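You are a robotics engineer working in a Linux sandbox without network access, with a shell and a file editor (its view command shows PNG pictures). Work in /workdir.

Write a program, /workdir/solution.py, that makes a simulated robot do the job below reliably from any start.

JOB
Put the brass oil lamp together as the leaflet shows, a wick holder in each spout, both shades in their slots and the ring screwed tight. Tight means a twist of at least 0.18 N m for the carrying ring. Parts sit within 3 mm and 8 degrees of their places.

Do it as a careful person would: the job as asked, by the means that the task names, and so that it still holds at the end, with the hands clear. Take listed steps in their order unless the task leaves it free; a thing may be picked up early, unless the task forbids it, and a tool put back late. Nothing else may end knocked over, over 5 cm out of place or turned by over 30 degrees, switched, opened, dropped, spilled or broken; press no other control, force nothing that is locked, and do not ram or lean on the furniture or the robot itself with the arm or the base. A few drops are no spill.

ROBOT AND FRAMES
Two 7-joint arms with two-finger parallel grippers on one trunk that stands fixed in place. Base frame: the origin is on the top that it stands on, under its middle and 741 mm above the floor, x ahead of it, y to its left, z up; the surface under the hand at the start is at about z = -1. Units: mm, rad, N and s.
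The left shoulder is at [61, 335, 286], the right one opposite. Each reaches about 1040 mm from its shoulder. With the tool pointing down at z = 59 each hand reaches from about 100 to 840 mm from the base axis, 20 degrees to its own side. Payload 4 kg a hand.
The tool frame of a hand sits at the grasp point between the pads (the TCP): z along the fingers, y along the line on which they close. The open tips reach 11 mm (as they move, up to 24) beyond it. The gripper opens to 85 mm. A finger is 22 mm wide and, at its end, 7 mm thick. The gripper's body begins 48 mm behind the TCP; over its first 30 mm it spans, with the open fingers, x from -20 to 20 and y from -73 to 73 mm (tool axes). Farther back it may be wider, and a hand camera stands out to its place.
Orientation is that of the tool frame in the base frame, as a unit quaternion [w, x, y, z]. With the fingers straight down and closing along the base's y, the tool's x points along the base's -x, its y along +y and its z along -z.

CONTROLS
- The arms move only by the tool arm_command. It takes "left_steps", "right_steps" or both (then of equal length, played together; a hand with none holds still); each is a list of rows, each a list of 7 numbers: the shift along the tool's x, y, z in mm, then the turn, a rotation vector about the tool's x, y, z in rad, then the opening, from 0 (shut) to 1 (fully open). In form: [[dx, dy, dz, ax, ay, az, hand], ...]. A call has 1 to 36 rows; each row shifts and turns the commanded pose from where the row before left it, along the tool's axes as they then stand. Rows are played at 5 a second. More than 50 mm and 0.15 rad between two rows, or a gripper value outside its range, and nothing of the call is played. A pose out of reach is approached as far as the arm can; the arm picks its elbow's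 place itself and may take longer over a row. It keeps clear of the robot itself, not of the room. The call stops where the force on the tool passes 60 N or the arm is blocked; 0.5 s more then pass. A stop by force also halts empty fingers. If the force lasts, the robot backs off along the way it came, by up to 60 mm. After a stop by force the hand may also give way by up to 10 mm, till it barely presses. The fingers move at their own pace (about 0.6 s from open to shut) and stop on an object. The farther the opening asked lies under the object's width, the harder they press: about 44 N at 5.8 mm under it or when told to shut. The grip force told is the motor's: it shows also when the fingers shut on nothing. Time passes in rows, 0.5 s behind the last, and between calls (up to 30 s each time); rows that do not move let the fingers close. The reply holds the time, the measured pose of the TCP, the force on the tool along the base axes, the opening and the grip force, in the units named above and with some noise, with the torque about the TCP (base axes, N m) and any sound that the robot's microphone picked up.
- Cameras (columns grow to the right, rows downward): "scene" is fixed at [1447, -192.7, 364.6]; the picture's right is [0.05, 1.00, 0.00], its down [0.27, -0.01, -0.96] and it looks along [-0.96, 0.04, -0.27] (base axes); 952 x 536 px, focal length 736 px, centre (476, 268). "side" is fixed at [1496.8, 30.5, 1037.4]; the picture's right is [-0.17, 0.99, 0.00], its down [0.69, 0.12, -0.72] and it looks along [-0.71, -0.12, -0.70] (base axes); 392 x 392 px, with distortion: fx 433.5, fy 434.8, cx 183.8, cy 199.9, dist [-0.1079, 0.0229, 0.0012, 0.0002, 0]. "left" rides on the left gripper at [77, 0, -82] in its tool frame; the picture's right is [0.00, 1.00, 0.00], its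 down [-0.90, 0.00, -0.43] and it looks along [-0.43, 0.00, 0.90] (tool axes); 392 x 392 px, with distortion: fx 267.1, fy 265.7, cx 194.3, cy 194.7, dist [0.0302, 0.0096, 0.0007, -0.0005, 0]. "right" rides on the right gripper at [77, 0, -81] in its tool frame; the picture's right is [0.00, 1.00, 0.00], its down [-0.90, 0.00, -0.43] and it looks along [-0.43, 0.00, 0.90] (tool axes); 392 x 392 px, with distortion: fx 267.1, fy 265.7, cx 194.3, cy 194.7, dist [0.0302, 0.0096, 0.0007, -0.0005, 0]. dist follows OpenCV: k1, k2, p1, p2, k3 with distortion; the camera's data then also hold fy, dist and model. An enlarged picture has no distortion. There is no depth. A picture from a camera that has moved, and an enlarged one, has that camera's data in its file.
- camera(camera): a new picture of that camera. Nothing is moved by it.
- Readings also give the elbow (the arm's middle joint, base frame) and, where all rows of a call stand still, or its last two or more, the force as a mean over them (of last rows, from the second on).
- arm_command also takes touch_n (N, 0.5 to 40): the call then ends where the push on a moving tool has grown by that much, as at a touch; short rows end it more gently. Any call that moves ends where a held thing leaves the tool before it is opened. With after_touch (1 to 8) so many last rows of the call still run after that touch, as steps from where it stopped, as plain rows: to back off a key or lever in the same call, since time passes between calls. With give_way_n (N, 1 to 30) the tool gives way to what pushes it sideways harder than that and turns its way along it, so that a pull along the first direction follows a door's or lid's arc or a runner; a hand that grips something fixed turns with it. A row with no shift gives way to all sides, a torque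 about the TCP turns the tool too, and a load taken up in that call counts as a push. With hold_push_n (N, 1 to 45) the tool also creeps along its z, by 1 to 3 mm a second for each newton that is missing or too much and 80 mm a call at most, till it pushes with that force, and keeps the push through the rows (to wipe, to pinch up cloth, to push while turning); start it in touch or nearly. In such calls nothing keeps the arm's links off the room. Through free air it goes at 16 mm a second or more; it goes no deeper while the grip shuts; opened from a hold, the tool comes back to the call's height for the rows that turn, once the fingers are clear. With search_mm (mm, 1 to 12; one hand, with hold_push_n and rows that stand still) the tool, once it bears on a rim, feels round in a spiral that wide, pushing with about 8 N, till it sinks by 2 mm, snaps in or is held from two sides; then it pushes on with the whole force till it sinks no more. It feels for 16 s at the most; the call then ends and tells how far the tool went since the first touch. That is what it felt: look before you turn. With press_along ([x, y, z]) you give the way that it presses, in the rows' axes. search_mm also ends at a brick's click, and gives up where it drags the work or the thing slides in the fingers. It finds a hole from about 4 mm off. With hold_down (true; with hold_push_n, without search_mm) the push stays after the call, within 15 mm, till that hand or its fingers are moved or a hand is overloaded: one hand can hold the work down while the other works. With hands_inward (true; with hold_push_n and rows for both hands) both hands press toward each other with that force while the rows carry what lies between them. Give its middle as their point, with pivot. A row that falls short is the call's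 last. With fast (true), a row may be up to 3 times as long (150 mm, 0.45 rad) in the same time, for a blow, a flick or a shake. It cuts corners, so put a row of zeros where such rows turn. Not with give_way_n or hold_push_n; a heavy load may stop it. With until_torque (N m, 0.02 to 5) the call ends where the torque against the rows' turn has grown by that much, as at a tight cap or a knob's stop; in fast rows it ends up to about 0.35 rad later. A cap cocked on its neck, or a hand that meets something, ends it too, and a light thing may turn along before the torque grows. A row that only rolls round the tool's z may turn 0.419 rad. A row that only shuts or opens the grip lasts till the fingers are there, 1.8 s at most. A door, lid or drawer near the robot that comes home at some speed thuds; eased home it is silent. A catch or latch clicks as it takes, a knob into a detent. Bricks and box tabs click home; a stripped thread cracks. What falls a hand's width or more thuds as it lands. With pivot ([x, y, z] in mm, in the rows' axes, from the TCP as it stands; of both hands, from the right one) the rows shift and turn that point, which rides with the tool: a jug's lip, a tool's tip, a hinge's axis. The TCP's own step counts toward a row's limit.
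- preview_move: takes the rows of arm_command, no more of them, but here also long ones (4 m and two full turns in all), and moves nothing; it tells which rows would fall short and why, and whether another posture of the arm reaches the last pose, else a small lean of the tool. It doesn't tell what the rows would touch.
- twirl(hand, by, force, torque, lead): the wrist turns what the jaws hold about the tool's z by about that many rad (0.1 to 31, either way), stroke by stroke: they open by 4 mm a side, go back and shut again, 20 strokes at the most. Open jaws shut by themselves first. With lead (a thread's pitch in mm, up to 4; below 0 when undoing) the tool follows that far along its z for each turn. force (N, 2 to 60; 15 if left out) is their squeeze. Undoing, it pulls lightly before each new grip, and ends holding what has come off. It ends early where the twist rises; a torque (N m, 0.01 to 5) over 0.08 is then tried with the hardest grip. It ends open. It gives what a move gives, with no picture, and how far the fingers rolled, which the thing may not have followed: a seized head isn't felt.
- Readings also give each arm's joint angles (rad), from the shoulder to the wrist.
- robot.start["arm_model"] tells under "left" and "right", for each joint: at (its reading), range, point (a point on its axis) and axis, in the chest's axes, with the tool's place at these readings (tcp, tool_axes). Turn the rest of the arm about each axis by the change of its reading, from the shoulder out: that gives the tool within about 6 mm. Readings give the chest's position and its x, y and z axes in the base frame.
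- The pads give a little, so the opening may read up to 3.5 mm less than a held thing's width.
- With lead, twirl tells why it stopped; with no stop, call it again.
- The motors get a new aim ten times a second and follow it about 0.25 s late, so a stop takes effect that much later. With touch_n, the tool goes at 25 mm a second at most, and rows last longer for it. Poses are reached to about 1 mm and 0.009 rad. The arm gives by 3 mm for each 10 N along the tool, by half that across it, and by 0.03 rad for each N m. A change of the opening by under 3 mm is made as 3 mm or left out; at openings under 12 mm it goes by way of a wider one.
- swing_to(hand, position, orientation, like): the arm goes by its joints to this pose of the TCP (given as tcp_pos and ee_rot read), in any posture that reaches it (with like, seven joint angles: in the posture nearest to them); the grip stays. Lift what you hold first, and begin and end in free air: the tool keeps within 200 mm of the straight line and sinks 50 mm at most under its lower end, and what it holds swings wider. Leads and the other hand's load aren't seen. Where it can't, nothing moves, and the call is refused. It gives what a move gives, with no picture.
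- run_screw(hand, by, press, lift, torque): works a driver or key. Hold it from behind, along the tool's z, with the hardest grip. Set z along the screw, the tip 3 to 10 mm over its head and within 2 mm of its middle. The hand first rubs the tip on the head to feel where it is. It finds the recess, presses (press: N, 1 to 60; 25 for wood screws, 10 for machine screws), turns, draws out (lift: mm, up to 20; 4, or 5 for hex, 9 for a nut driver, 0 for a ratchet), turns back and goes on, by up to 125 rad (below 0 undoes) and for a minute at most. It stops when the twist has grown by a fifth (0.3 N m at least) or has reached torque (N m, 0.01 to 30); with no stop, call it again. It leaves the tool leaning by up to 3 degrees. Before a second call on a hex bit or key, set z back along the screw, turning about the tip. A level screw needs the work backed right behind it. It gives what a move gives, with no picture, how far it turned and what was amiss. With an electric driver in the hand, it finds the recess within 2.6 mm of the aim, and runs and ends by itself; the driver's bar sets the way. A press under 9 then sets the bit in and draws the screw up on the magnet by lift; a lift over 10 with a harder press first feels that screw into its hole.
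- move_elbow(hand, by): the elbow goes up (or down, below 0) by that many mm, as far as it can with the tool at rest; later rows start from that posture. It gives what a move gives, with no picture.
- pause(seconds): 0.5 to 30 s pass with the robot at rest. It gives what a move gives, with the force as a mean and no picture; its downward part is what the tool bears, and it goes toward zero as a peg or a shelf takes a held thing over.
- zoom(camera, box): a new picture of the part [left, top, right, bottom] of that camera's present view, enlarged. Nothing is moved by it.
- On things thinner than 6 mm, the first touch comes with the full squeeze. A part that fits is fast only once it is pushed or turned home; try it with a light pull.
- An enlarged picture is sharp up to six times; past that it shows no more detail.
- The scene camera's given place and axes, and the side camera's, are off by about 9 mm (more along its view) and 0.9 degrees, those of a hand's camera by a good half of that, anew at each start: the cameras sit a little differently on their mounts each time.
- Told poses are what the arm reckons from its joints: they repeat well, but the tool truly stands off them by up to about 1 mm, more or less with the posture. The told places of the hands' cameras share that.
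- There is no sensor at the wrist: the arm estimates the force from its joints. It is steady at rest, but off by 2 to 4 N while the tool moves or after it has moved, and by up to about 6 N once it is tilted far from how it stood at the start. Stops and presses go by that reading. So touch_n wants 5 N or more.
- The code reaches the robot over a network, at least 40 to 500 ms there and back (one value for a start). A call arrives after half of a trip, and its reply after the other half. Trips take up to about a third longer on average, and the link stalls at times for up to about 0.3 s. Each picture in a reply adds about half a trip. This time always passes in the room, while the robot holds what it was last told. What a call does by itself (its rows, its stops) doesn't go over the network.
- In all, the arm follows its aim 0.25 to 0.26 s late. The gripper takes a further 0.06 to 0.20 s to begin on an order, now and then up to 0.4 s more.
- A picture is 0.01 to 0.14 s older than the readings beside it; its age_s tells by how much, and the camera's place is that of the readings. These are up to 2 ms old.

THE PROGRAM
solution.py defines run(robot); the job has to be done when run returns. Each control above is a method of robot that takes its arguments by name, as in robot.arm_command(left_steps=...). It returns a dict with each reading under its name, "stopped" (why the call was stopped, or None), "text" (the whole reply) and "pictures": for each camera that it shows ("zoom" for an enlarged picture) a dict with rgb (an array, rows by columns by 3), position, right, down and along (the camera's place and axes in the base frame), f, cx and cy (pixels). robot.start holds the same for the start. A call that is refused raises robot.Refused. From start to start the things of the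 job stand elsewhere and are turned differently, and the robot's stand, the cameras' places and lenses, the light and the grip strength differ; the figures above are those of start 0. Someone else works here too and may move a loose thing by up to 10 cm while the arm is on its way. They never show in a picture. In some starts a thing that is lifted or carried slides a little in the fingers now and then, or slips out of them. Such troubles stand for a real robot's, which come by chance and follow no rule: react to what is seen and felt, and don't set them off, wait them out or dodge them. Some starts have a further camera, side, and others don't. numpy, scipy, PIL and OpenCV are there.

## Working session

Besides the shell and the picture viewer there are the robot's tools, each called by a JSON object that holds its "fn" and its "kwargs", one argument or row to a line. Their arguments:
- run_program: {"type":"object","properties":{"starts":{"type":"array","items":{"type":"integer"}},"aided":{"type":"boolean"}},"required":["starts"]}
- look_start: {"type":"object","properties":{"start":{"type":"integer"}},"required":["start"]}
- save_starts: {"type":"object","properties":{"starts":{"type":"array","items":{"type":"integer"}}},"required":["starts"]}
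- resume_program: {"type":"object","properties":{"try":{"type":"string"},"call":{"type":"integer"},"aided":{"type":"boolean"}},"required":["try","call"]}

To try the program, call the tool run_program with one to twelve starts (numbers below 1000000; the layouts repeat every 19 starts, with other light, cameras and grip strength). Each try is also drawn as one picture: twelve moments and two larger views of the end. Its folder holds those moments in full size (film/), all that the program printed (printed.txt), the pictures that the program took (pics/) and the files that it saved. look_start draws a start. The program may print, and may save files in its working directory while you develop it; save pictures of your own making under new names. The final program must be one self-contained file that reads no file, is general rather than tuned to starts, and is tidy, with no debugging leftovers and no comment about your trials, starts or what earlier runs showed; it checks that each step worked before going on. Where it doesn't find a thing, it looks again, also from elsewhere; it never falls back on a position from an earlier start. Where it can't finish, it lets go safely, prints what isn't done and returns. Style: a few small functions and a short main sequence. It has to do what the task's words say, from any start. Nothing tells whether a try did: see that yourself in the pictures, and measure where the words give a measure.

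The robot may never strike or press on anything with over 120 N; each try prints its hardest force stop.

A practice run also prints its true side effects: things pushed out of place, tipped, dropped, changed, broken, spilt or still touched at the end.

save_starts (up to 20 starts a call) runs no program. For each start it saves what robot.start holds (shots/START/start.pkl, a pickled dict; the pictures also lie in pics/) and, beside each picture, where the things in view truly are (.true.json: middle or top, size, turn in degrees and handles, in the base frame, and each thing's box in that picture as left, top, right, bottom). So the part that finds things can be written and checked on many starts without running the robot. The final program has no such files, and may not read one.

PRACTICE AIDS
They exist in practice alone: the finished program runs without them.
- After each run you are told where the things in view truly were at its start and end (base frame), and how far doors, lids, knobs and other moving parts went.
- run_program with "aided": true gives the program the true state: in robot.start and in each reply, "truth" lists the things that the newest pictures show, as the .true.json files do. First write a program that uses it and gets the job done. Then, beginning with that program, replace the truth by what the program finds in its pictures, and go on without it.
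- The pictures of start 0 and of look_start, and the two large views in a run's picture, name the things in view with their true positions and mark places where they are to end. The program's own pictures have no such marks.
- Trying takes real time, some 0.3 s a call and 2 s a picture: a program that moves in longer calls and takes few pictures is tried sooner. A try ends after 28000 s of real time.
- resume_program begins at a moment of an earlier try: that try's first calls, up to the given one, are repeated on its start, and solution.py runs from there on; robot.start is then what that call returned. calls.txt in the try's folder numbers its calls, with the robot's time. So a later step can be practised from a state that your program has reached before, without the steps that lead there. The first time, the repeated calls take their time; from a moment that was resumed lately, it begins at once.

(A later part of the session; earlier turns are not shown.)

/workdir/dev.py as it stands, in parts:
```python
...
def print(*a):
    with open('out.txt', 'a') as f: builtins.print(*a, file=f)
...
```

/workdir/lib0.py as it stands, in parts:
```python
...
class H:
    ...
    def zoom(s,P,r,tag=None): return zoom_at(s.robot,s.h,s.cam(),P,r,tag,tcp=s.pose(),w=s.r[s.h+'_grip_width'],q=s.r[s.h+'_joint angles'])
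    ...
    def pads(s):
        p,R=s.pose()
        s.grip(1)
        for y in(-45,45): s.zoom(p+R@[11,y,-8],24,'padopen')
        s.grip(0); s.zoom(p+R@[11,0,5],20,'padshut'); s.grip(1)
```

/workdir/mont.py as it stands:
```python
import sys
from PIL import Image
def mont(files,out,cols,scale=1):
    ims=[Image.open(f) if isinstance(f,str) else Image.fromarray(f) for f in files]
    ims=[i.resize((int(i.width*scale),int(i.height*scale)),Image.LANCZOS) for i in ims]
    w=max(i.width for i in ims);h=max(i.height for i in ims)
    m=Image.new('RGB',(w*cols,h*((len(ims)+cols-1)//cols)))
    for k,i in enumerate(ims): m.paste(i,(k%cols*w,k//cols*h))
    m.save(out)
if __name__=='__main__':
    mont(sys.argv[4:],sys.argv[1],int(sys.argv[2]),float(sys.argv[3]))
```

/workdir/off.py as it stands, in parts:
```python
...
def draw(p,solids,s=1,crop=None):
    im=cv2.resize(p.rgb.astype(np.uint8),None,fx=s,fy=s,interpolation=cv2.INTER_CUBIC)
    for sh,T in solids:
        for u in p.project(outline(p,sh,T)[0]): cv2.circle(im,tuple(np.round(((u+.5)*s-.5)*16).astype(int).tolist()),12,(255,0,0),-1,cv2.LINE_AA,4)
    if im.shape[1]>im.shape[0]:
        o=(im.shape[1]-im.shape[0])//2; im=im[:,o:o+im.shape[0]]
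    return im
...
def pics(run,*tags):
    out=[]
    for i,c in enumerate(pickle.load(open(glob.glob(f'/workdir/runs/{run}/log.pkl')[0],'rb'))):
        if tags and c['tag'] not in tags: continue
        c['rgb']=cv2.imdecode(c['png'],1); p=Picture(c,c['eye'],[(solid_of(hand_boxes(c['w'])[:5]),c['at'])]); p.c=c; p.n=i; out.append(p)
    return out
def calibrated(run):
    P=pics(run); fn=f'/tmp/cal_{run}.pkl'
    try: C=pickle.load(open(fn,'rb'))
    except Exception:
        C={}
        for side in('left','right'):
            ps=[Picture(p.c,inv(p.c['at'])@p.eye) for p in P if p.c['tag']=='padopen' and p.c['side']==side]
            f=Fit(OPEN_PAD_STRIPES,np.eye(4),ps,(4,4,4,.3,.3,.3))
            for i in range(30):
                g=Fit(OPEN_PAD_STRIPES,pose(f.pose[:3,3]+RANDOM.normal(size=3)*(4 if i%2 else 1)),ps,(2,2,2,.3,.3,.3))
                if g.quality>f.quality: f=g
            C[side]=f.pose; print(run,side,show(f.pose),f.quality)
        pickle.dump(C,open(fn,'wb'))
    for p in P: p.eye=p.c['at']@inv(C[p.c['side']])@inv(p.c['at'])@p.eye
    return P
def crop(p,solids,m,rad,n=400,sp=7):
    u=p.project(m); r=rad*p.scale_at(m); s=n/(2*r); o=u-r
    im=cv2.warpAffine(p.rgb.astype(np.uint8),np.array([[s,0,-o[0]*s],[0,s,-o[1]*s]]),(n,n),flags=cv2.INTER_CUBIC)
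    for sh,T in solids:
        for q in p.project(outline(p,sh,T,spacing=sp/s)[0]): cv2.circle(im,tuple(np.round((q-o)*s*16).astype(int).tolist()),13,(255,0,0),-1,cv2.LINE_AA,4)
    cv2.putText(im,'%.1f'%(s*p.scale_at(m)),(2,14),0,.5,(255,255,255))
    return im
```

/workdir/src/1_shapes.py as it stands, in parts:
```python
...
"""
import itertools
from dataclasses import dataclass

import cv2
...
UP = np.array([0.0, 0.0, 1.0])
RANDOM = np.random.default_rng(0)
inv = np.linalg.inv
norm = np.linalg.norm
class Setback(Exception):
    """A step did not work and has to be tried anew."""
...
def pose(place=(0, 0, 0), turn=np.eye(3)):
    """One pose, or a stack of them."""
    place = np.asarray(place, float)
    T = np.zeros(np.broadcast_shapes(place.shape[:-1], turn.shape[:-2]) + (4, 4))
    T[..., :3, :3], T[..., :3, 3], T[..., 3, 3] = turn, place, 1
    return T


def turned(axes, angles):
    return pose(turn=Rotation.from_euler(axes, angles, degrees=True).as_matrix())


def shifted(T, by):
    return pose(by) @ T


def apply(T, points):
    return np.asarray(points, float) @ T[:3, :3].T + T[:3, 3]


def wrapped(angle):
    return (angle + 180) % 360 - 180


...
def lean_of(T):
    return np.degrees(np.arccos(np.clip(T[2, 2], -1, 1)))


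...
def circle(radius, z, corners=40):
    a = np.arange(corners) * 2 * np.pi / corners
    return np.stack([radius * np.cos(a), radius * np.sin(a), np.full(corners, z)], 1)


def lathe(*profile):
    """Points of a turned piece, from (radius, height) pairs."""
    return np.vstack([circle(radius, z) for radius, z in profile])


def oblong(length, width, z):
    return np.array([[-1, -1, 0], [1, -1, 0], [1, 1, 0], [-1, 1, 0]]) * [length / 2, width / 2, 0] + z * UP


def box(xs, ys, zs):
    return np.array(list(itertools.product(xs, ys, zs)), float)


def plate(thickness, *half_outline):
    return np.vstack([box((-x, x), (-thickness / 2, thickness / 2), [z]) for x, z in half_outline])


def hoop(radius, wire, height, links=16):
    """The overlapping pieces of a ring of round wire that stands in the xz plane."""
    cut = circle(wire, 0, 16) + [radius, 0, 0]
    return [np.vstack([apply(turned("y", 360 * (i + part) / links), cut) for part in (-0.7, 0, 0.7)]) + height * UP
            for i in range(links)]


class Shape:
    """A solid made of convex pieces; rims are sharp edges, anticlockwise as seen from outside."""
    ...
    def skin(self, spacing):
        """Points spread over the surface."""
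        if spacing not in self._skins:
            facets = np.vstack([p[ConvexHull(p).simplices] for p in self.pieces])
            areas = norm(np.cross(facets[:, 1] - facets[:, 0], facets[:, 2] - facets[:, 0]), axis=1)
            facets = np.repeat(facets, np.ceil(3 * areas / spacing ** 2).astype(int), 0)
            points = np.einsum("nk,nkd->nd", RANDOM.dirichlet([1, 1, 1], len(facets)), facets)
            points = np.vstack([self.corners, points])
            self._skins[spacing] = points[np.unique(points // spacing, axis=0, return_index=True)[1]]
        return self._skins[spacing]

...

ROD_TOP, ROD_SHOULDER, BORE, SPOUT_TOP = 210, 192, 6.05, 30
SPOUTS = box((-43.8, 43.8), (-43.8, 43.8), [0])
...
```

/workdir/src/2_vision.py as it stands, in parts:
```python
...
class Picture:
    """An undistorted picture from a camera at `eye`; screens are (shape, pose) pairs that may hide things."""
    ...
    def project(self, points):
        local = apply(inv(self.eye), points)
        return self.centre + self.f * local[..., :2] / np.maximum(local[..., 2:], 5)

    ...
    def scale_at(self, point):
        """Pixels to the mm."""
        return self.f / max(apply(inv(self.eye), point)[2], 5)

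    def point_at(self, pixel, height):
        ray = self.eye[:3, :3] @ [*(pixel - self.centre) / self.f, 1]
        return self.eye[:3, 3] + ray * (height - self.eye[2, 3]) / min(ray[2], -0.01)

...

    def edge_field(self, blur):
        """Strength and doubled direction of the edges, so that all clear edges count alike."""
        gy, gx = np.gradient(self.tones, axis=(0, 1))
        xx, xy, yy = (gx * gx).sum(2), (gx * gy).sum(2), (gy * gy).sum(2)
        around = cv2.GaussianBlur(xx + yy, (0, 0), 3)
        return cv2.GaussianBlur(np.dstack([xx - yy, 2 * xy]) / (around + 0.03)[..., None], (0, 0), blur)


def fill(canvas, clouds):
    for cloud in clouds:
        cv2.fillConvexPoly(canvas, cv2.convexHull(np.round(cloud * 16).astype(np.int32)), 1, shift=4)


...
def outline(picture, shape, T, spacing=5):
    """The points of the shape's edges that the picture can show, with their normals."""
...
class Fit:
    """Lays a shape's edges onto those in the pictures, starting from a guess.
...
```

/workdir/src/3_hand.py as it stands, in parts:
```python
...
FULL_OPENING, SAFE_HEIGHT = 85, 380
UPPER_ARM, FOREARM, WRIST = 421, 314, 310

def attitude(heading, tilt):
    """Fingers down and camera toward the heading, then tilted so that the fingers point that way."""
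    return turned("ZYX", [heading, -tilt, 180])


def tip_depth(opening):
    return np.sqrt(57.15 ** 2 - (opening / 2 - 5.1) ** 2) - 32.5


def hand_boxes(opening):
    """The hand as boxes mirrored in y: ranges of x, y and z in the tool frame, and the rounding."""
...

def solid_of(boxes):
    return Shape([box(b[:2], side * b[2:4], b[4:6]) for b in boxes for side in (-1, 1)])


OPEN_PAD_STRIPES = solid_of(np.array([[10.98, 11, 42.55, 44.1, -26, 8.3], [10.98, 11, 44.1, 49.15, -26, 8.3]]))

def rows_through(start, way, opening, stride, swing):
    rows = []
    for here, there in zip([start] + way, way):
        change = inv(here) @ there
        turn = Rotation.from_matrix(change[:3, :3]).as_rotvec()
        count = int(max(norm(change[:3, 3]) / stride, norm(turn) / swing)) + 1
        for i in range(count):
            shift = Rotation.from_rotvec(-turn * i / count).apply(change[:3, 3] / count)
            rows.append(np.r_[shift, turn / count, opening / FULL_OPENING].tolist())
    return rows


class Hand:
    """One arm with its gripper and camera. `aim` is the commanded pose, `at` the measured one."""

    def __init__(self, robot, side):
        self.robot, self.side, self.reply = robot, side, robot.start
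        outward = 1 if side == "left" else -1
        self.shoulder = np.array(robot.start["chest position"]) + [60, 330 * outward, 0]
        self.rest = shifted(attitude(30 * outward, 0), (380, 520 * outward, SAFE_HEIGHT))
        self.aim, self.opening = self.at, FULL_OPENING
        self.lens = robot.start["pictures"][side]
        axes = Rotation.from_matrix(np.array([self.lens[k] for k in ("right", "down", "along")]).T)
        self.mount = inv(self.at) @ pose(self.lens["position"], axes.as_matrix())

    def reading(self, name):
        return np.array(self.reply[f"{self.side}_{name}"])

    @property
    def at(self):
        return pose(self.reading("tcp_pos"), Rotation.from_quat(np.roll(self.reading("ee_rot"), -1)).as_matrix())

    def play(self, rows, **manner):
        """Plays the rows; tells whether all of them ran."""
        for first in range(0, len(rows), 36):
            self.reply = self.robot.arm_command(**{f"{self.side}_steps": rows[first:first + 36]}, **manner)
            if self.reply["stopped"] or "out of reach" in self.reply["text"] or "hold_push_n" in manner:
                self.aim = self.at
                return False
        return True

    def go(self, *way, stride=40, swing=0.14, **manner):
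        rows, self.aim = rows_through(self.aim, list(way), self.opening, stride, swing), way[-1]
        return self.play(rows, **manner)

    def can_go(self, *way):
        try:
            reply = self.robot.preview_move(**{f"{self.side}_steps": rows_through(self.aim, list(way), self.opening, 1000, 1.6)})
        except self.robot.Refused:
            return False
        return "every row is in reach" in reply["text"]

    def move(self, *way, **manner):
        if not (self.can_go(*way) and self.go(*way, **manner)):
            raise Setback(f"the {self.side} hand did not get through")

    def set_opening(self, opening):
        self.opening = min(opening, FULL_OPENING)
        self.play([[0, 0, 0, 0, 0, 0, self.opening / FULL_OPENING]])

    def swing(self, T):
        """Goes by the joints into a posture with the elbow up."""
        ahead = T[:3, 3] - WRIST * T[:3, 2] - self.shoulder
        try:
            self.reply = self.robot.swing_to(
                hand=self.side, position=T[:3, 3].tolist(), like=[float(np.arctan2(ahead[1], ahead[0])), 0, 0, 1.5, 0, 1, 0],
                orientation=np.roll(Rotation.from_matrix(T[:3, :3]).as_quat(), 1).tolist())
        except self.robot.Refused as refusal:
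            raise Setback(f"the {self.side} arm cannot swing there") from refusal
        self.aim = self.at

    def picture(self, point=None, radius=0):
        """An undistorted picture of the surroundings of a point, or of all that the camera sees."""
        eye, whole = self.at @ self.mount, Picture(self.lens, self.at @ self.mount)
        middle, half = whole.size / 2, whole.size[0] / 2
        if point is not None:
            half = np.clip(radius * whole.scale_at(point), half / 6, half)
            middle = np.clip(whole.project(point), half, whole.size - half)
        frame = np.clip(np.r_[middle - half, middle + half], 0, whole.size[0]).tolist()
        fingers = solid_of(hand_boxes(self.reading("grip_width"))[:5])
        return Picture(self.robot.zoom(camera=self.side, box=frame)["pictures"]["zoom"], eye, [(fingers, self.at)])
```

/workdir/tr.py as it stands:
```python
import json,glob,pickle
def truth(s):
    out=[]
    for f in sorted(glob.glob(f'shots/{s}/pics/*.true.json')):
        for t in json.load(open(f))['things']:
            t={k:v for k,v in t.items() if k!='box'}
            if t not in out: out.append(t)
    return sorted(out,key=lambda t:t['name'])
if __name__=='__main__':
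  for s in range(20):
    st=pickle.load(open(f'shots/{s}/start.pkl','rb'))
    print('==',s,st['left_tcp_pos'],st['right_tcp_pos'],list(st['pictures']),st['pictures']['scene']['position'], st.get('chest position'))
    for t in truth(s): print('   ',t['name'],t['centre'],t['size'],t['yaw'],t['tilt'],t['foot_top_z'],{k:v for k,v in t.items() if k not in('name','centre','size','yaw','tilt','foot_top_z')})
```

View /tmp/a.png

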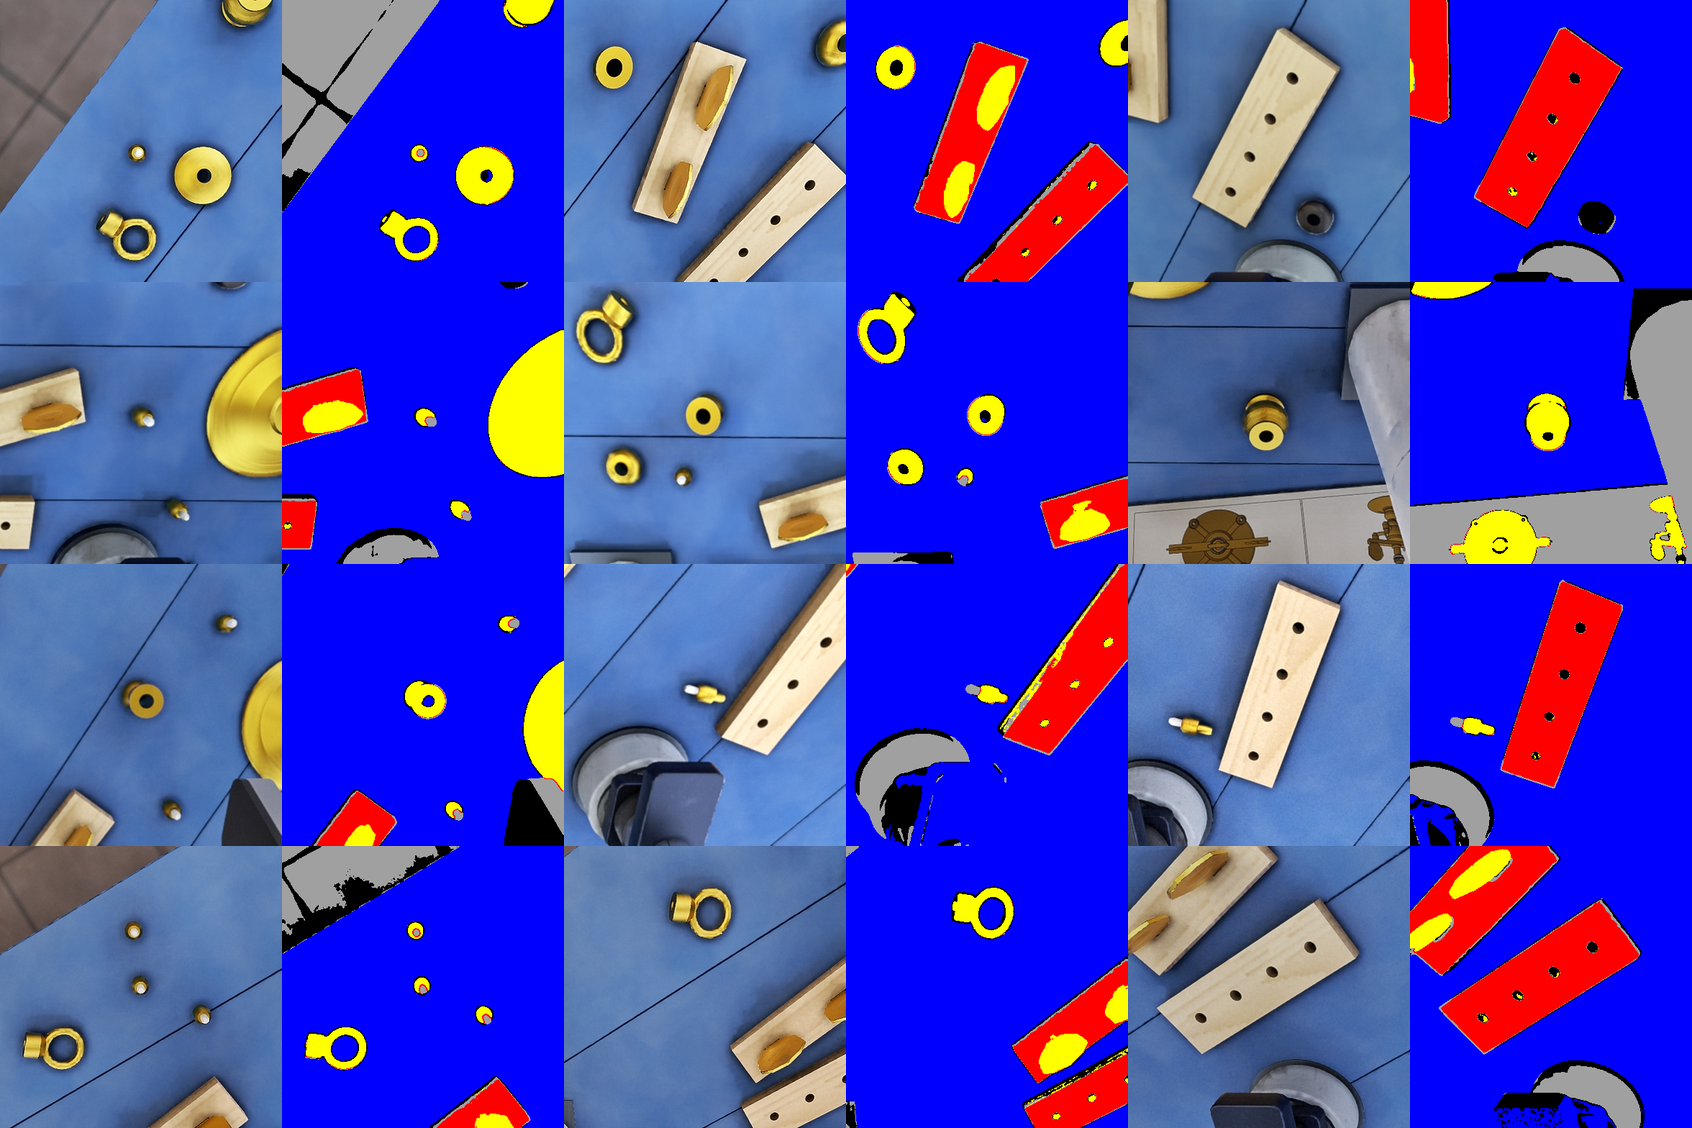

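```bash
cd /workdir
python - <<'E'
s=open('src/1_shapes.py').read()
a=s.index('ROD_TOP, ROD'); 
s=s[:a]+'''# ---------------------------------------------------------------- the lamp

@dataclass(eq=False)
class Grip:
    """A way to hold an upright part: where, how wide, at which tilt best and how deep in the fingers."""
    height: float
    width: float
    tilt: float
    heading: float = 0
    bite: int = 15


@dataclass(eq=False)
class Kind:
    """A sort of part; it may rest at any of its leans, and looks the same again after `period` degrees."""
    name: str
    shape: Shape
    grips: list
    leans: tuple = (0,)
    period: int = 15
    count: int = 1

    def twins(self, T):
        return T @ turned("z", np.arange(0, 360, self.period)[:, None])

    def resting(self, table):
        """The poses in which the part can rest above the origin."""
        for lean in self.leans:
            lowest = apply(turned("x", lean), self.shape.corners)[:, 2].min()
            raised = SHADE_RACK_FLOOR if self is SHADE and lean == 0 else 0
            for yaw in range(0, 360 if lean % 180 else self.period, 5 if self.shape.radius > 50 else 15):
                yield shifted(turned("ZX", [yaw, lean]), (table + raised - lowest) * UP)


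@dataclass(eq=False)
class Part:
    kind: Kind
    pose: np.ndarray

    @property
    def middle(self):
        return apply(self.pose, self.kind.shape.middle)

    @property
    def solid(self):
        return self.kind.shape, self.pose


@dataclass(eq=False)
class Seat:
    """Where a part belongs on the part that carries it, and how far it slides down to get there."""
    kind: Kind
    carrier: Kind
    place: np.ndarray
    depth: float


ROD_TOP, ROD_SHOULDER, BORE, SPOUT_TOP, SHADE_RACK_FLOOR = 210, 192, 6.05, 30, 5
SPOUTS = box((-43.8, 43.8), (-43.8, 43.8), [0])
SLOTS = box((-72, 72), [0], [0])

ROD = Shape([box((-4.8, 4.8), (-2.8, 2.8), (22, ROD_SHOULDER)), lathe((3, ROD_SHOULDER), (3, 208.2), (2, ROD_TOP))],
            [oblong(9.6, 5.6, ROD_SHOULDER), circle(2, ROD_TOP)])
FOOT = Kind("foot", Shape(
    [lathe((66.5, 0), (66.5, 4), (55, 9), (40, 15), (22, 20), (20, 22))] + ROD.pieces,
    [circle(20, 22)] + ROD.rims), [], period=180)
VASE = Kind("vase", Shape(
    [lathe((17, 0), (17, 4), (12, 8)), lathe((10.5, 35), (14, 39), (14, 42)),
     lathe((12, 8), (15.5, 11), (18.3, 15), (19.7, 19), (19.7, 23), (18.2, 27), (15, 31), (10.5, 36))],
    [circle(14, 42), circle(BORE, 42), circle(17, 0)[::-1], circle(BORE, 0)[::-1]]),
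    [Grip(21, 39.4, 57)], (0, 82, 180))
BALL = Kind("ball", Shape(
    [lathe((10.7, 0), (14.1, 3), (15.6, 6.5), (16, 10), (15.6, 13.5), (14.1, 17), (10.7, 20))],
    [circle(BORE, 20)]), [Grip(10, 32, 55)])
FONT = Kind("font", Shape(
    [lathe((18, 0), (26, 7), (27.8, 14), (27.8, 21), (27, 28), (24, 36))]
    + [lathe((4, 4), (9.4, 11), (9.4, SPOUT_TOP)) + spout for spout in SPOUTS]
    + [apply(turned("yz", [96, a]), lathe((5, 24), (5, 56))) + 15.5 * UP for a in range(45, 360, 90)],
    [circle(24, 36), oblong(10.6, 6.6, 36)] + [circle(r, SPOUT_TOP) + spout for spout in SPOUTS for r in (6.4, 9.4)]),
    [Grip(18, 55.5, 35, heading, 11) for heading in (0, 90)], period=180)
WICK = Kind("wick holder", Shape(
    [lathe((2.6, 0), (3.8, 2), (3.8, 12)), lathe((7.3, 12), (7.3, 23), (5, 26)), lathe((3.1, 26), (3.1, 34), (2, 37))],
    [circle(5, 26)]), [Grip(20, 14.8, 10, bite=6)], (0, 90), count=4)
COVER = Kind("font cover", Shape(
    [lathe((24.4, 0), (24.4, 8), (18.8, 11.5), (11, 14))],
    [circle(BORE, 14), circle(24.4, 8)]), [Grip(7, 48.8, 25)])
BEAM = Kind("shade arm", Shape(
    [box((-90, 90), (-8, 8), (0, 12))],
    [oblong(180, 16, 12), oblong(10.6, 6.6, 12)] + [oblong(15.5, 4.3, 12) + slot for slot in SLOTS]),
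    [Grip(15, 16, 25)], period=180)
SPOOL = Kind("spool", Shape(
    [lathe((14, 0), (13.5, 4), (9, 7)), lathe((9, 7), (10, 20), (9, 33)), lathe((9, 33), (13.5, 36), (14, 40))],
    [circle(14, 40), circle(BORE, 40), circle(14, 0)[::-1], circle(BORE, 0)[::-1]]), [Grip(38, 28, 20)], (0, 90))
COLLAR = Kind("collar", Shape(
    [lathe((13.7, 0), (15.7, 2), (15.7, 10), (13.7, 12))],
    [circle(BORE, 12)]), [Grip(9, 31.5, 15)])
RING = Kind("carrying ring", Shape(
    [lathe((10.8, 0), (10.8, 12.8), (7, 17.5))] + hoop(16.1, 3.3, 33.3),
    [circle(10.8, 0)[::-1]]), [Grip(49, 6.6, 0, bite=20), Grip(33, 39, -45, 90)], (0, 101), period=180)
SHADE = Kind("shade", Shape(
    [plate(3, (7, 0), (7, 11)), plate(3, (11.7, 11), (20.6, 25), (22.7, 50.5), (14, 62.5), (0, 68.5))]),
    [Grip(50, 3, 0, bite=18), Grip(48, 45.5, 55, 90)], (0, 90), period=180, count=2)


def on_rod(kind, height):
    return Seat(kind, FOOT, height * UP, ROD_TOP - height)


KINDS = [FOOT, VASE, BALL, FONT, WICK, COVER, BEAM, SPOOL, COLLAR, RING, SHADE]
STEPS = [on_rod(VASE, 22), on_rod(BALL, 64), on_rod(FONT, 84),
         *[Seat(WICK, FONT, spout + 18 * UP, 12) for spout in SPOUTS],
         on_rod(COVER, 120), on_rod(BEAM, 134), on_rod(SPOOL, 146), on_rod(COLLAR, 186), on_rod(RING, 198),
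         *[Seat(SHADE, BEAM, slot + UP, 11) for slot in SLOTS]]
'''
s=s.replace("""            self._skins[spacing] = points[np.unique(points // spacing, axis=0, return_index=True)[1]]""","""            self._skins[spacing] = points[np.unique(points // spacing, axis=0, return_index=True)[1]]""")
open('src/1_shapes.py','w').write(s)

s=open('src/3_hand.py').read()
a=s.index('class Hand:')
s=s[:a]+'''class Hand:
    """One arm with its gripper and camera. `load` is the hold on the part that it carries, if any."""

    def __init__(self, robot, side):
        self.robot, self.side, self.reply = robot, side, robot.start
        self.opening, self.load = FULL_OPENING, None
        outward = 1 if side == "left" else -1
        self.shoulder = SHOULDER * [1, outward, 1]
        self.rest = shifted(attitude(30 * outward, 0), (380, 520 * outward, SAFE_HEIGHT))
        self.lens = robot.start["pictures"][side]
        axes = Rotation.from_matrix(np.array([self.lens[k] for k in ("right", "down", "along")]).T)
        self.mount = inv(self.at) @ pose(self.lens["position"], axes.as_matrix())

    def reading(self, name):
        return np.array(self.reply[f"{self.side}_{name}"])

    @property
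    def at(self):
        return pose(self.reading("tcp_pos"), Rotation.from_quat(np.roll(self.reading("ee_rot"), -1)).as_matrix())

    def wrist_at(self, T):
        return T[:3, 3] - WRIST * T[:3, 2]

    def bearing_at(self, T):
        x, y, _ = self.wrist_at(T) - self.shoulder
        return np.degrees(np.arctan2(y, x))

    def elbow_at(self, T):
        """The highest place that the elbow can have with the tool at T."""
        ahead = self.wrist_at(T) - self.shoulder
        along = (UPPER_ARM ** 2 - FOREARM ** 2 + ahead @ ahead) / (2 * norm(ahead))
        ahead /= norm(ahead)
        across = UP - ahead * ahead[2]
        return self.shoulder + along * ahead + np.sqrt(max(UPPER_ARM ** 2 - along ** 2, 0)) * across / norm(across)

    def strain(self, T):
        """How near the arm is to its limits with the tool at T; infinite beyond them."""
        ahead = self.wrist_at(T) - self.shoulder
        bend = np.degrees(np.arccos(np.clip((self.wrist_at(T) - self.elbow_at(T)) @ T[:3, 2] / FOREARM, -1, 1)))
        slack = np.array([UPPER_ARM + FOREARM - 6 - norm(ahead), norm(ahead) - 255, norm(ahead[:2]) - 40,
                          3 * (120 - bend), 3 * (150 - abs(self.bearing_at(T)))])
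        twist = wrapped(angles_of(T)[0] - self.bearing_at(T))
        return (50 / (slack + 5)).sum() + (twist / 150) ** 4 if slack.min() > 0 else np.inf

    def play(self, rows, **manner):
        """Plays the rows and tells whether all of them ran."""
        for first in range(0, len(rows), 36):
            self.reply = self.robot.arm_command(**{f"{self.side}_steps": rows[first:first + 36]}, **manner)
            if self.reply["stopped"] or "out of reach" in self.reply["text"]:
                return False
        return True

    def stay(self, count=1, **manner):
        self.play([[0, 0, 0, 0, 0, 0, self.opening / FULL_OPENING]] * count, **manner)

    def set_opening(self, opening):
        self.opening = float(opening)
        self.stay()

    def go(self, *way, stride=40, swing=0.14, **manner):
        return self.play(rows_through(self.at, way, self.opening, stride, swing), **manner)

    def can_go(self, *way):
        rows = rows_through(self.at, way, self.opening, 1000, 1.6)
        try:
            return "every row is in reach" in self.robot.preview_move(**{f"{self.side}_steps": rows})["text"]
        except self.robot.Refused:
            return False

    def move(self, *way, **manner):
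        if not (self.can_go(*way) and self.go(*way, **manner)):
            raise Setback(f"the {self.side} hand did not get through")

    def settle(self, T):
        """Goes to a pose as exactly as the arm can."""
        self.move(T, stride=15)
        for _ in range(3):
            miss = T[:3, 3] - self.at[:3, 3]
            if abs(miss[:2]).max() > 0.55:
                self.go(shifted(self.at, 0.8 * miss))

    def swing(self, T):
        """Goes by the joints into a posture with the elbow up."""
        try:
            self.reply = self.robot.swing_to(
                hand=self.side, position=T[:3, 3].tolist(),
                orientation=np.roll(Rotation.from_matrix(T[:3, :3]).as_quat(), 1).tolist(),
                like=[float(np.radians(self.bearing_at(T))), 0, 0, 1.5, 0, 1, 0])
        except self.robot.Refused as refusal:
            raise Setback(f"the {self.side} arm cannot swing there") from refusal

    def raise_elbow(self):
        sag = self.elbow_at(self.at)[2] - self.reading("elbow")[2]
        if sag > 50:
            with contextlib.suppress(self.robot.Refused):
                self.reply = self.robot.move_elbow(hand=self.side, by=float(min(sag, 200)))

    def picture(self, point=None, radius=0):
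        """An undistorted picture of the surroundings of a point, or of all that the camera sees."""
        whole = Picture(self.lens, self.at @ self.mount)
        middle, half = whole.size / 2, whole.size[0] / 2
        if point is not None:
            half = np.clip(radius * whole.scale_at(point), half / 6, half)
            middle = np.clip(whole.project(point), half, whole.size - half)
        frame = np.clip(np.r_[middle - half, middle + half], 0, whole.size[0]).tolist()
        data = self.robot.zoom(camera=self.side, box=frame)["pictures"]["zoom"]
        return Picture(data, whole.eye, [(fingers(self.reading("grip_width")), self.at)])

    def calibrate(self):
        """Finds how the camera really sits, from the stripes on the open pads."""
        pictures = [self.picture(apply(self.at, (11, y, -11)), 33) for y in (-46, 46)]
        for picture in pictures:
            picture.eye, picture.screens = self.mount, []
        best = Fit(PAD_STRIPES, pose(), pictures, (4, 4, 4, 0.3, 0.3, 0.3))
        for scatter in (5, 2) * 12:
            guess = pose(best.pose[:3, 3] + scatter * RANDOM.normal(size=3))
            best = best_of([best, Fit(PAD_STRIPES, guess, pictures, (2, 2, 2, 0.3, 0.3, 0.3))])
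        self.mount = inv(best.pose) @ self.mount
        return best.quality > 0.85
'''
s=s.replace('''def solid_of(boxes):''','''def mirrored(boxes):''').replace("OPEN_PAD_STRIPES = solid_of","""def fingers(opening):
    return mirrored(hand_boxes(opening)[:5])


PAD_STRIPES = mirrored""").replace("zip([start] + way, way)","zip([start, *way], way)")
s=s.replace("UPPER_ARM, FOREARM, WRIST = 421, 314, 310","SHOULDER, UPPER_ARM, FOREARM, WRIST = np.array([60.0, 330.0, 286.0]), 421, 314, 310")
s=s.replace('''def tip_depth(''','''def angles_of(T):
    """The heading and the tilt of a tool."""
    return np.degrees([np.arctan2(T[0, 1], -T[1, 1]), np.arctan2(T[2, 0], -T[2, 2])])


def tip_depth(''')
open('src/3_hand.py','w').write(s)

s=open('src/2_vision.py').read()
s=s.replace('''    def edge_field(''','''    @cached_property
    def colours(self):
        """Masks of the blue table, brass, wood, and all that is pale."""
        red, green, blue = cv2.GaussianBlur(self.rgb, (0, 0), 0.8).transpose(2, 0, 1)
        table = (blue - red > 0.3 * blue + 6) & (blue > green + 4)
        brass = (green - blue > 0.38 * green + 4) & (red > blue)
        pale = ~table & ~brass & (green > 90)
        wood = pale & (red - blue > 0.1 * red) & (green - blue > 0.04 * green)
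        return SimpleNamespace(table=table, brass=brass, pale=pale, wood=wood)

    def edge_field(''')
s+='''

def best_of(fits):
    return max(fits, key=lambda fit: fit.quality)


def grown(mask, by):
    return cv2.distanceTransform((~mask).astype(np.uint8), cv2.DIST_L2, 5) <= by


def opened(mask, by):
    return grown(~grown(~mask, by), by)


def patches(mask, least):
    """The connected patches of a mask that have at least so many pixels, the largest first."""
    labels, _ = ndimage.label(mask)
    sizes = np.bincount(labels.ravel())
    return [labels == label for label in np.argsort(-sizes) if label and sizes[label] >= least]


class Scene:
    """A picture of the table. `votes` is 1 where a part may be, -1 where none is and 0 where it cannot tell."""

    def __init__(self, picture, table):
        self.picture, self.table = picture, table
        self.scale = picture.scale_at(picture.point_at(picture.size / 2, table))
        colours, hidden = picture.colours, grown(picture.mask(picture.screens), 2)
        bulk = sum(patches(opened(colours.pale, 1), 500 * self.scale ** 2), np.zeros(hidden.shape)) > 0
        loose = opened(~colours.table & ~grown(bulk, 1), 1)
        self.votes = np.where(hidden, 0, np.where(loose, 1, -1)).astype(np.float32)

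    def suspects(self):
        """The patches that have a part's size and lie on the table or on wood."""
        colours = self.picture.colours
        for patch in patches(self.votes > 0, 70 * self.scale ** 2):
            area, around = patch.sum() / self.scale ** 2, grown(patch, 2 + 3 * self.scale) & (self.votes < 0)
            dark_and_round = 350 < area < 3000 and opened(patch, 8 * self.scale).any()
            if (colours.brass[patch].sum() > 25 * self.scale ** 2 or dark_and_round) and area < 60000:
                if (colours.table | colours.wood)[around].sum() > 0.5 * around.sum():
                    yield patch

    def place_of(self, patch, height):
        return self.picture.point_at(np.array(ndimage.center_of_mass(patch)[::-1]), height)

    def stencil(self, mask, scale):
        """Weights that sum the votes to 1 for a patch with just this outline."""
        band = grown(mask, max(3 * scale, 1.5)) & ~mask
        return (mask / max(mask.sum(), 1) - band / max(band.sum(), 1)).astype(np.float32) / 2

    def slide(self, kind, T, votes, shrink, patch):
        """Slides the outline of a resting part over a patch; gives the best score and the part there."""
        picture, height = self.picture, apply(T, kind.shape.middle)[2]
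        low, high = patch.min(0), patch.max(0)
        T = shifted(T, picture.point_at(patch.mean(0) / shrink, height) - apply(T, kind.shape.middle))
        clouds = [np.clip(picture.project(apply(T, piece)) * shrink - patch.mean(0), -90, 90)
                  for piece in kind.shape.pieces]
        half = abs(np.vstack(clouds)).max(0).astype(int) + 5
        mask = np.zeros(2 * half[::-1] + 1, np.uint8)
        fill(mask, [cloud + half for cloud in clouds])
        (left, top), (right, bottom) = low - half + 100, high + half + 101
        scores = cv2.matchTemplate(votes[top:bottom, left:right], self.stencil(mask > 0, 0.8), cv2.TM_CCORR)
        _, score, _, at = cv2.minMaxLoc(scores)
        place = picture.point_at((low + at + 0.5) / shrink - 0.5, height)
        return score, Part(kind, shifted(T, place - apply(T, kind.shape.middle)))

    def judge(self, part):
        """Fits a part to the picture and tells how well it matches, from 0 to 1."""
        kind, upright = part.kind, lean_of(part.pose) < 1
        sway = 1.5 if kind is SHADE or not upright else 0.01
        fit = Fit(kind.shape, part.pose, [self.picture], (2.5, 2.5, 0.7, sway, sway, 0.01 if kind.period < 90 and upright else 5))
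        part.pose = fit.pose
        mask = self.picture.mask([part.solid])
        if (self.picture.colours.brass[mask].sum() > 0.15 * mask.sum()) == (kind is COLLAR):
            return 0
        return 0.6 * (self.stencil(mask, self.scale) * self.votes).sum() + 0.4 * fit.quality - 0.03 * (not upright)

    def identify(self, patch, kinds):
        shrink = 0.8 / self.scale
        votes = np.pad(cv2.resize(self.votes, None, fx=shrink, fy=shrink, interpolation=cv2.INTER_AREA), 101)[1:, 1:]
        pixels = (np.argwhere(patch)[:, ::-1] * shrink).astype(int)
        span = norm(np.ptp(pixels, axis=0)) / 0.8
        tried = [self.slide(kind, T, votes, shrink, pixels[::1 + len(pixels) // 300])
                 for kind in kinds if span > 0.5 * kind.shape.radius for T in kind.resting(self.table)]
        tried.sort(key=lambda entry: -entry[0])
        judged = [(self.judge(part), part) for score, part in tried[:5] if score > max(0.4, tried[0][0] - 0.2)]
        return max(judged, key=lambda entry: entry[0], default=(0, None))

    def explain(self, solids):
        self.votes[grown(self.picture.mask(solids), 1 + 3 * self.scale) & (self.votes > 0)] = 0

    def parts(self, kinds):
        """The parts that the picture shows; patches that run together are taken apart one part at a time."""
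        puzzling = np.zeros(self.votes.shape, bool)
        for _ in range(15):
            patch = next((patch for patch in self.suspects() if not puzzling[patch].all()), None)
            if patch is None:
                return
            match, part = self.identify(patch, kinds)
            if match > 0.62:
                self.explain([part.solid])
                yield part
            else:
                puzzling |= patch
'''
open('src/2_vision.py','w').write(s)
s=open('src/1_shapes.py').read()
s=s.replace("import itertools\nfrom dataclasses import dataclass\n","import contextlib\nimport itertools\nfrom dataclasses import dataclass\nfrom functools import cached_property\nfrom types import SimpleNamespace\n")
open('src/1_shapes.py','w').write(s)
s=open('off.py').read()
s=s.replace("solid_of(hand_boxes(c['w'])[:5])","fingers(c['w'])").replace("OPEN_PAD","PAD")
open('off.py','w').write("import os; os.environ['OPENBLAS_NUM_THREADS']='1'\n"+s)
E
cat > det.py <<'E'
exec(open('off.py').read())
from tr import truth
_id=Scene.identify
def identify(self,patch,kinds):
    m,p=_id(self,patch,kinds); 
    if p is not None: p.m=m
    if m<=.62: out.append('(%s %.2f)'%(p and p.kind.name,m))
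    return m,p
Scene.identify=identify
for s in(0,1,5,6):
    tr=truth(s); z=[t for t in tr if 'foot' in t['name']][0]['foot_top_z'][0]; t0=time.time(); out=[]; got=set()
    for p in calibrated(f'008_start{s}'):
        if p.c['tag']!='near': continue
        for part in Scene(p,-4).parts(KINDS):
            i=np.argmin([norm(part.middle[:2]-t['centre'][:2]) for t in tr]); t=tr[i]; e=norm(part.middle[:2]-t['centre'][:2])
            ok=part.kind.name in t['name'] and e<6 and abs(lean_of(part.pose)-t['tilt'])<15; got|={i} if ok else set()
            out.append('%s %.2f%s'%(part.kind.name[-5:],part.m,'' if ok else ' WRONG %d %s %.0f %.0f/%.0f'%(p.n,t['name'],e,lean_of(part.pose),t['tilt'])))
    print(s,round(time.time()-t0),'s:',' '.join(out),'\n  missing',[t['name'] for i,t in enumerate(tr) if i not in got])
E
python det.py
```

```text
0 11 s: foot 0.88 ball 0.91 (shade 0.61) older 0.91 vase 0.94 cover 0.85  ring 0.84 vase 0.86 (wick holder 0.00) older 0.91 spool 0.89 shade 0.87 ball 0.90 shade 0.86 spool 0.89 shade 0.75 shade 0.81 (vase 0.00) shade 0.88 (carrying ring 0.60) e arm 0.80 (wick holder 0.58) (shade 0.41) older 0.88 (wick holder 0.00) older 0.86 ollar 0.89 (wick holder 0.00) 
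  missing ['oil font', 'oil lamp leaflet']
1 19 s: spool 0.90 ball 0.83 (None 0.00) older 0.83 (shade 0.39) (wick holder 0.00) (wick holder 0.49) older 0.87 older 0.88 older 0.71 WRONG 10 vase turning 14 90/0 older 0.69 (shade 0.39) shade 0.81 older 0.89 older 0.89 (wick holder 0.00) shade 0.68 WRONG 12 lamp foot 53 1/0 (wick holder 0.57) older 0.83 older 0.75 (None 0.00) shade 0.83 shade 0.78 older 0.92 older 0.87  ring 0.78 spool 0.90 (wick holder 0.00) ball 0.81 shade 0.82 older 0.85 (shade 0.40) shade 0.77 older 0.87  ring 0.77 spool 0.89 ball 0.80 (wick holder 0.00) (wick holder 0.00) older 0.83 font 0.80 cover 0.85 foot 0.90 (shade 0.00) (wick holder 0.00) older 0.85 vase 0.90 (wick holder 0.00) (wick holder 0.38) font 0.86 (wick holder 0.35) 
  missing ['shade arm', 'wooden collar']
5 14 s:  ring 0.76 older 0.63 WRONG 8 lamp shade 16 90/0 older 0.89 older 0.92 older 0.93 older 0.91 (shade 0.59) spool 0.92 cover 0.88 cover 0.87 shade 0.68 WRONG 10 wick holder 34 1/0 spool 0.92 older 0.91 cover 0.87 (shade 0.57) spool 0.90 older 0.93 shade 0.83 shade 0.84 (wick holder 0.48) (None 0.00) (None 0.00)  ring 0.74 shade 0.85 (wick holder 0.55) foot 0.78 (carrying ring 0.50) vase 0.89 font 0.83 older 0.72 WRONG 18 vase turning 10 90/0 e arm 0.88 spool 0.85 (spool 0.48) older 0.97 ball 0.88 shade 0.89 (wick holder 0.60) 
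  missing ['oil lamp leaflet', 'wooden collar']
6 14 s: foot 0.85 older 0.88 older 0.86 (None 0.00) (shade 0.54) vase 0.94 older 0.90 foot 0.67 WRONG 10 lamp foot 9 0/0 spool 0.87 older 0.70 WRONG 10 vase turning 9 90/0 older 0.90 (shade 0.39) spool 0.88 (wick holder 0.62) older 0.85 older 0.84 (shade 0.00) ball 0.87 ollar 0.89 (spool 0.00) (vase 0.00) older 0.78 shade 0.70 shade 0.74 older 0.88 older 0.80 shade 0.70 shade 0.74 (wick holder 0.00) older 0.90 (carrying ring 0.60) older 0.90  ring 0.71 (spool 0.00) shade 0.72 older 0.92 font 0.81 e arm 0.87 (ball 0.57) (None 0.00) (shade 0.49) cover 0.83 older 0.62 WRONG 23 oil font 57 90/0 older 0.80 
  missing ['oil lamp leaflet']
```

```bash
cd /workdir && cat > ov2.py <<'E'
exec(open('off.py').read())
from tr import truth
ims=[]
for s,n in((0,'oil font'),(1,'shade arm'),(1,'collar'),(5,'collar'),(6,'ring'),(6,'lamp shade')):
    t=[t for t in truth(s) if n in t['name']][0]
    p=min([p for p in calibrated(f'008_start{s}') if p.c['tag']=='near'],key=lambda p:norm(p.project(t['centre'])-196))
    sc=Scene(p,-4); v=np.dstack([(sc.votes*100+100).astype(np.uint8)]*3)
    for q in sc.suspects(): v[q]=(255,255,0)
    ims+=[draw(p,[q.solid for q in sc.parts(KINDS)]),v]
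mont(ims,'/tmp/a.png',4,.9)
E
python ov2.py
```

```text
(no output)
```

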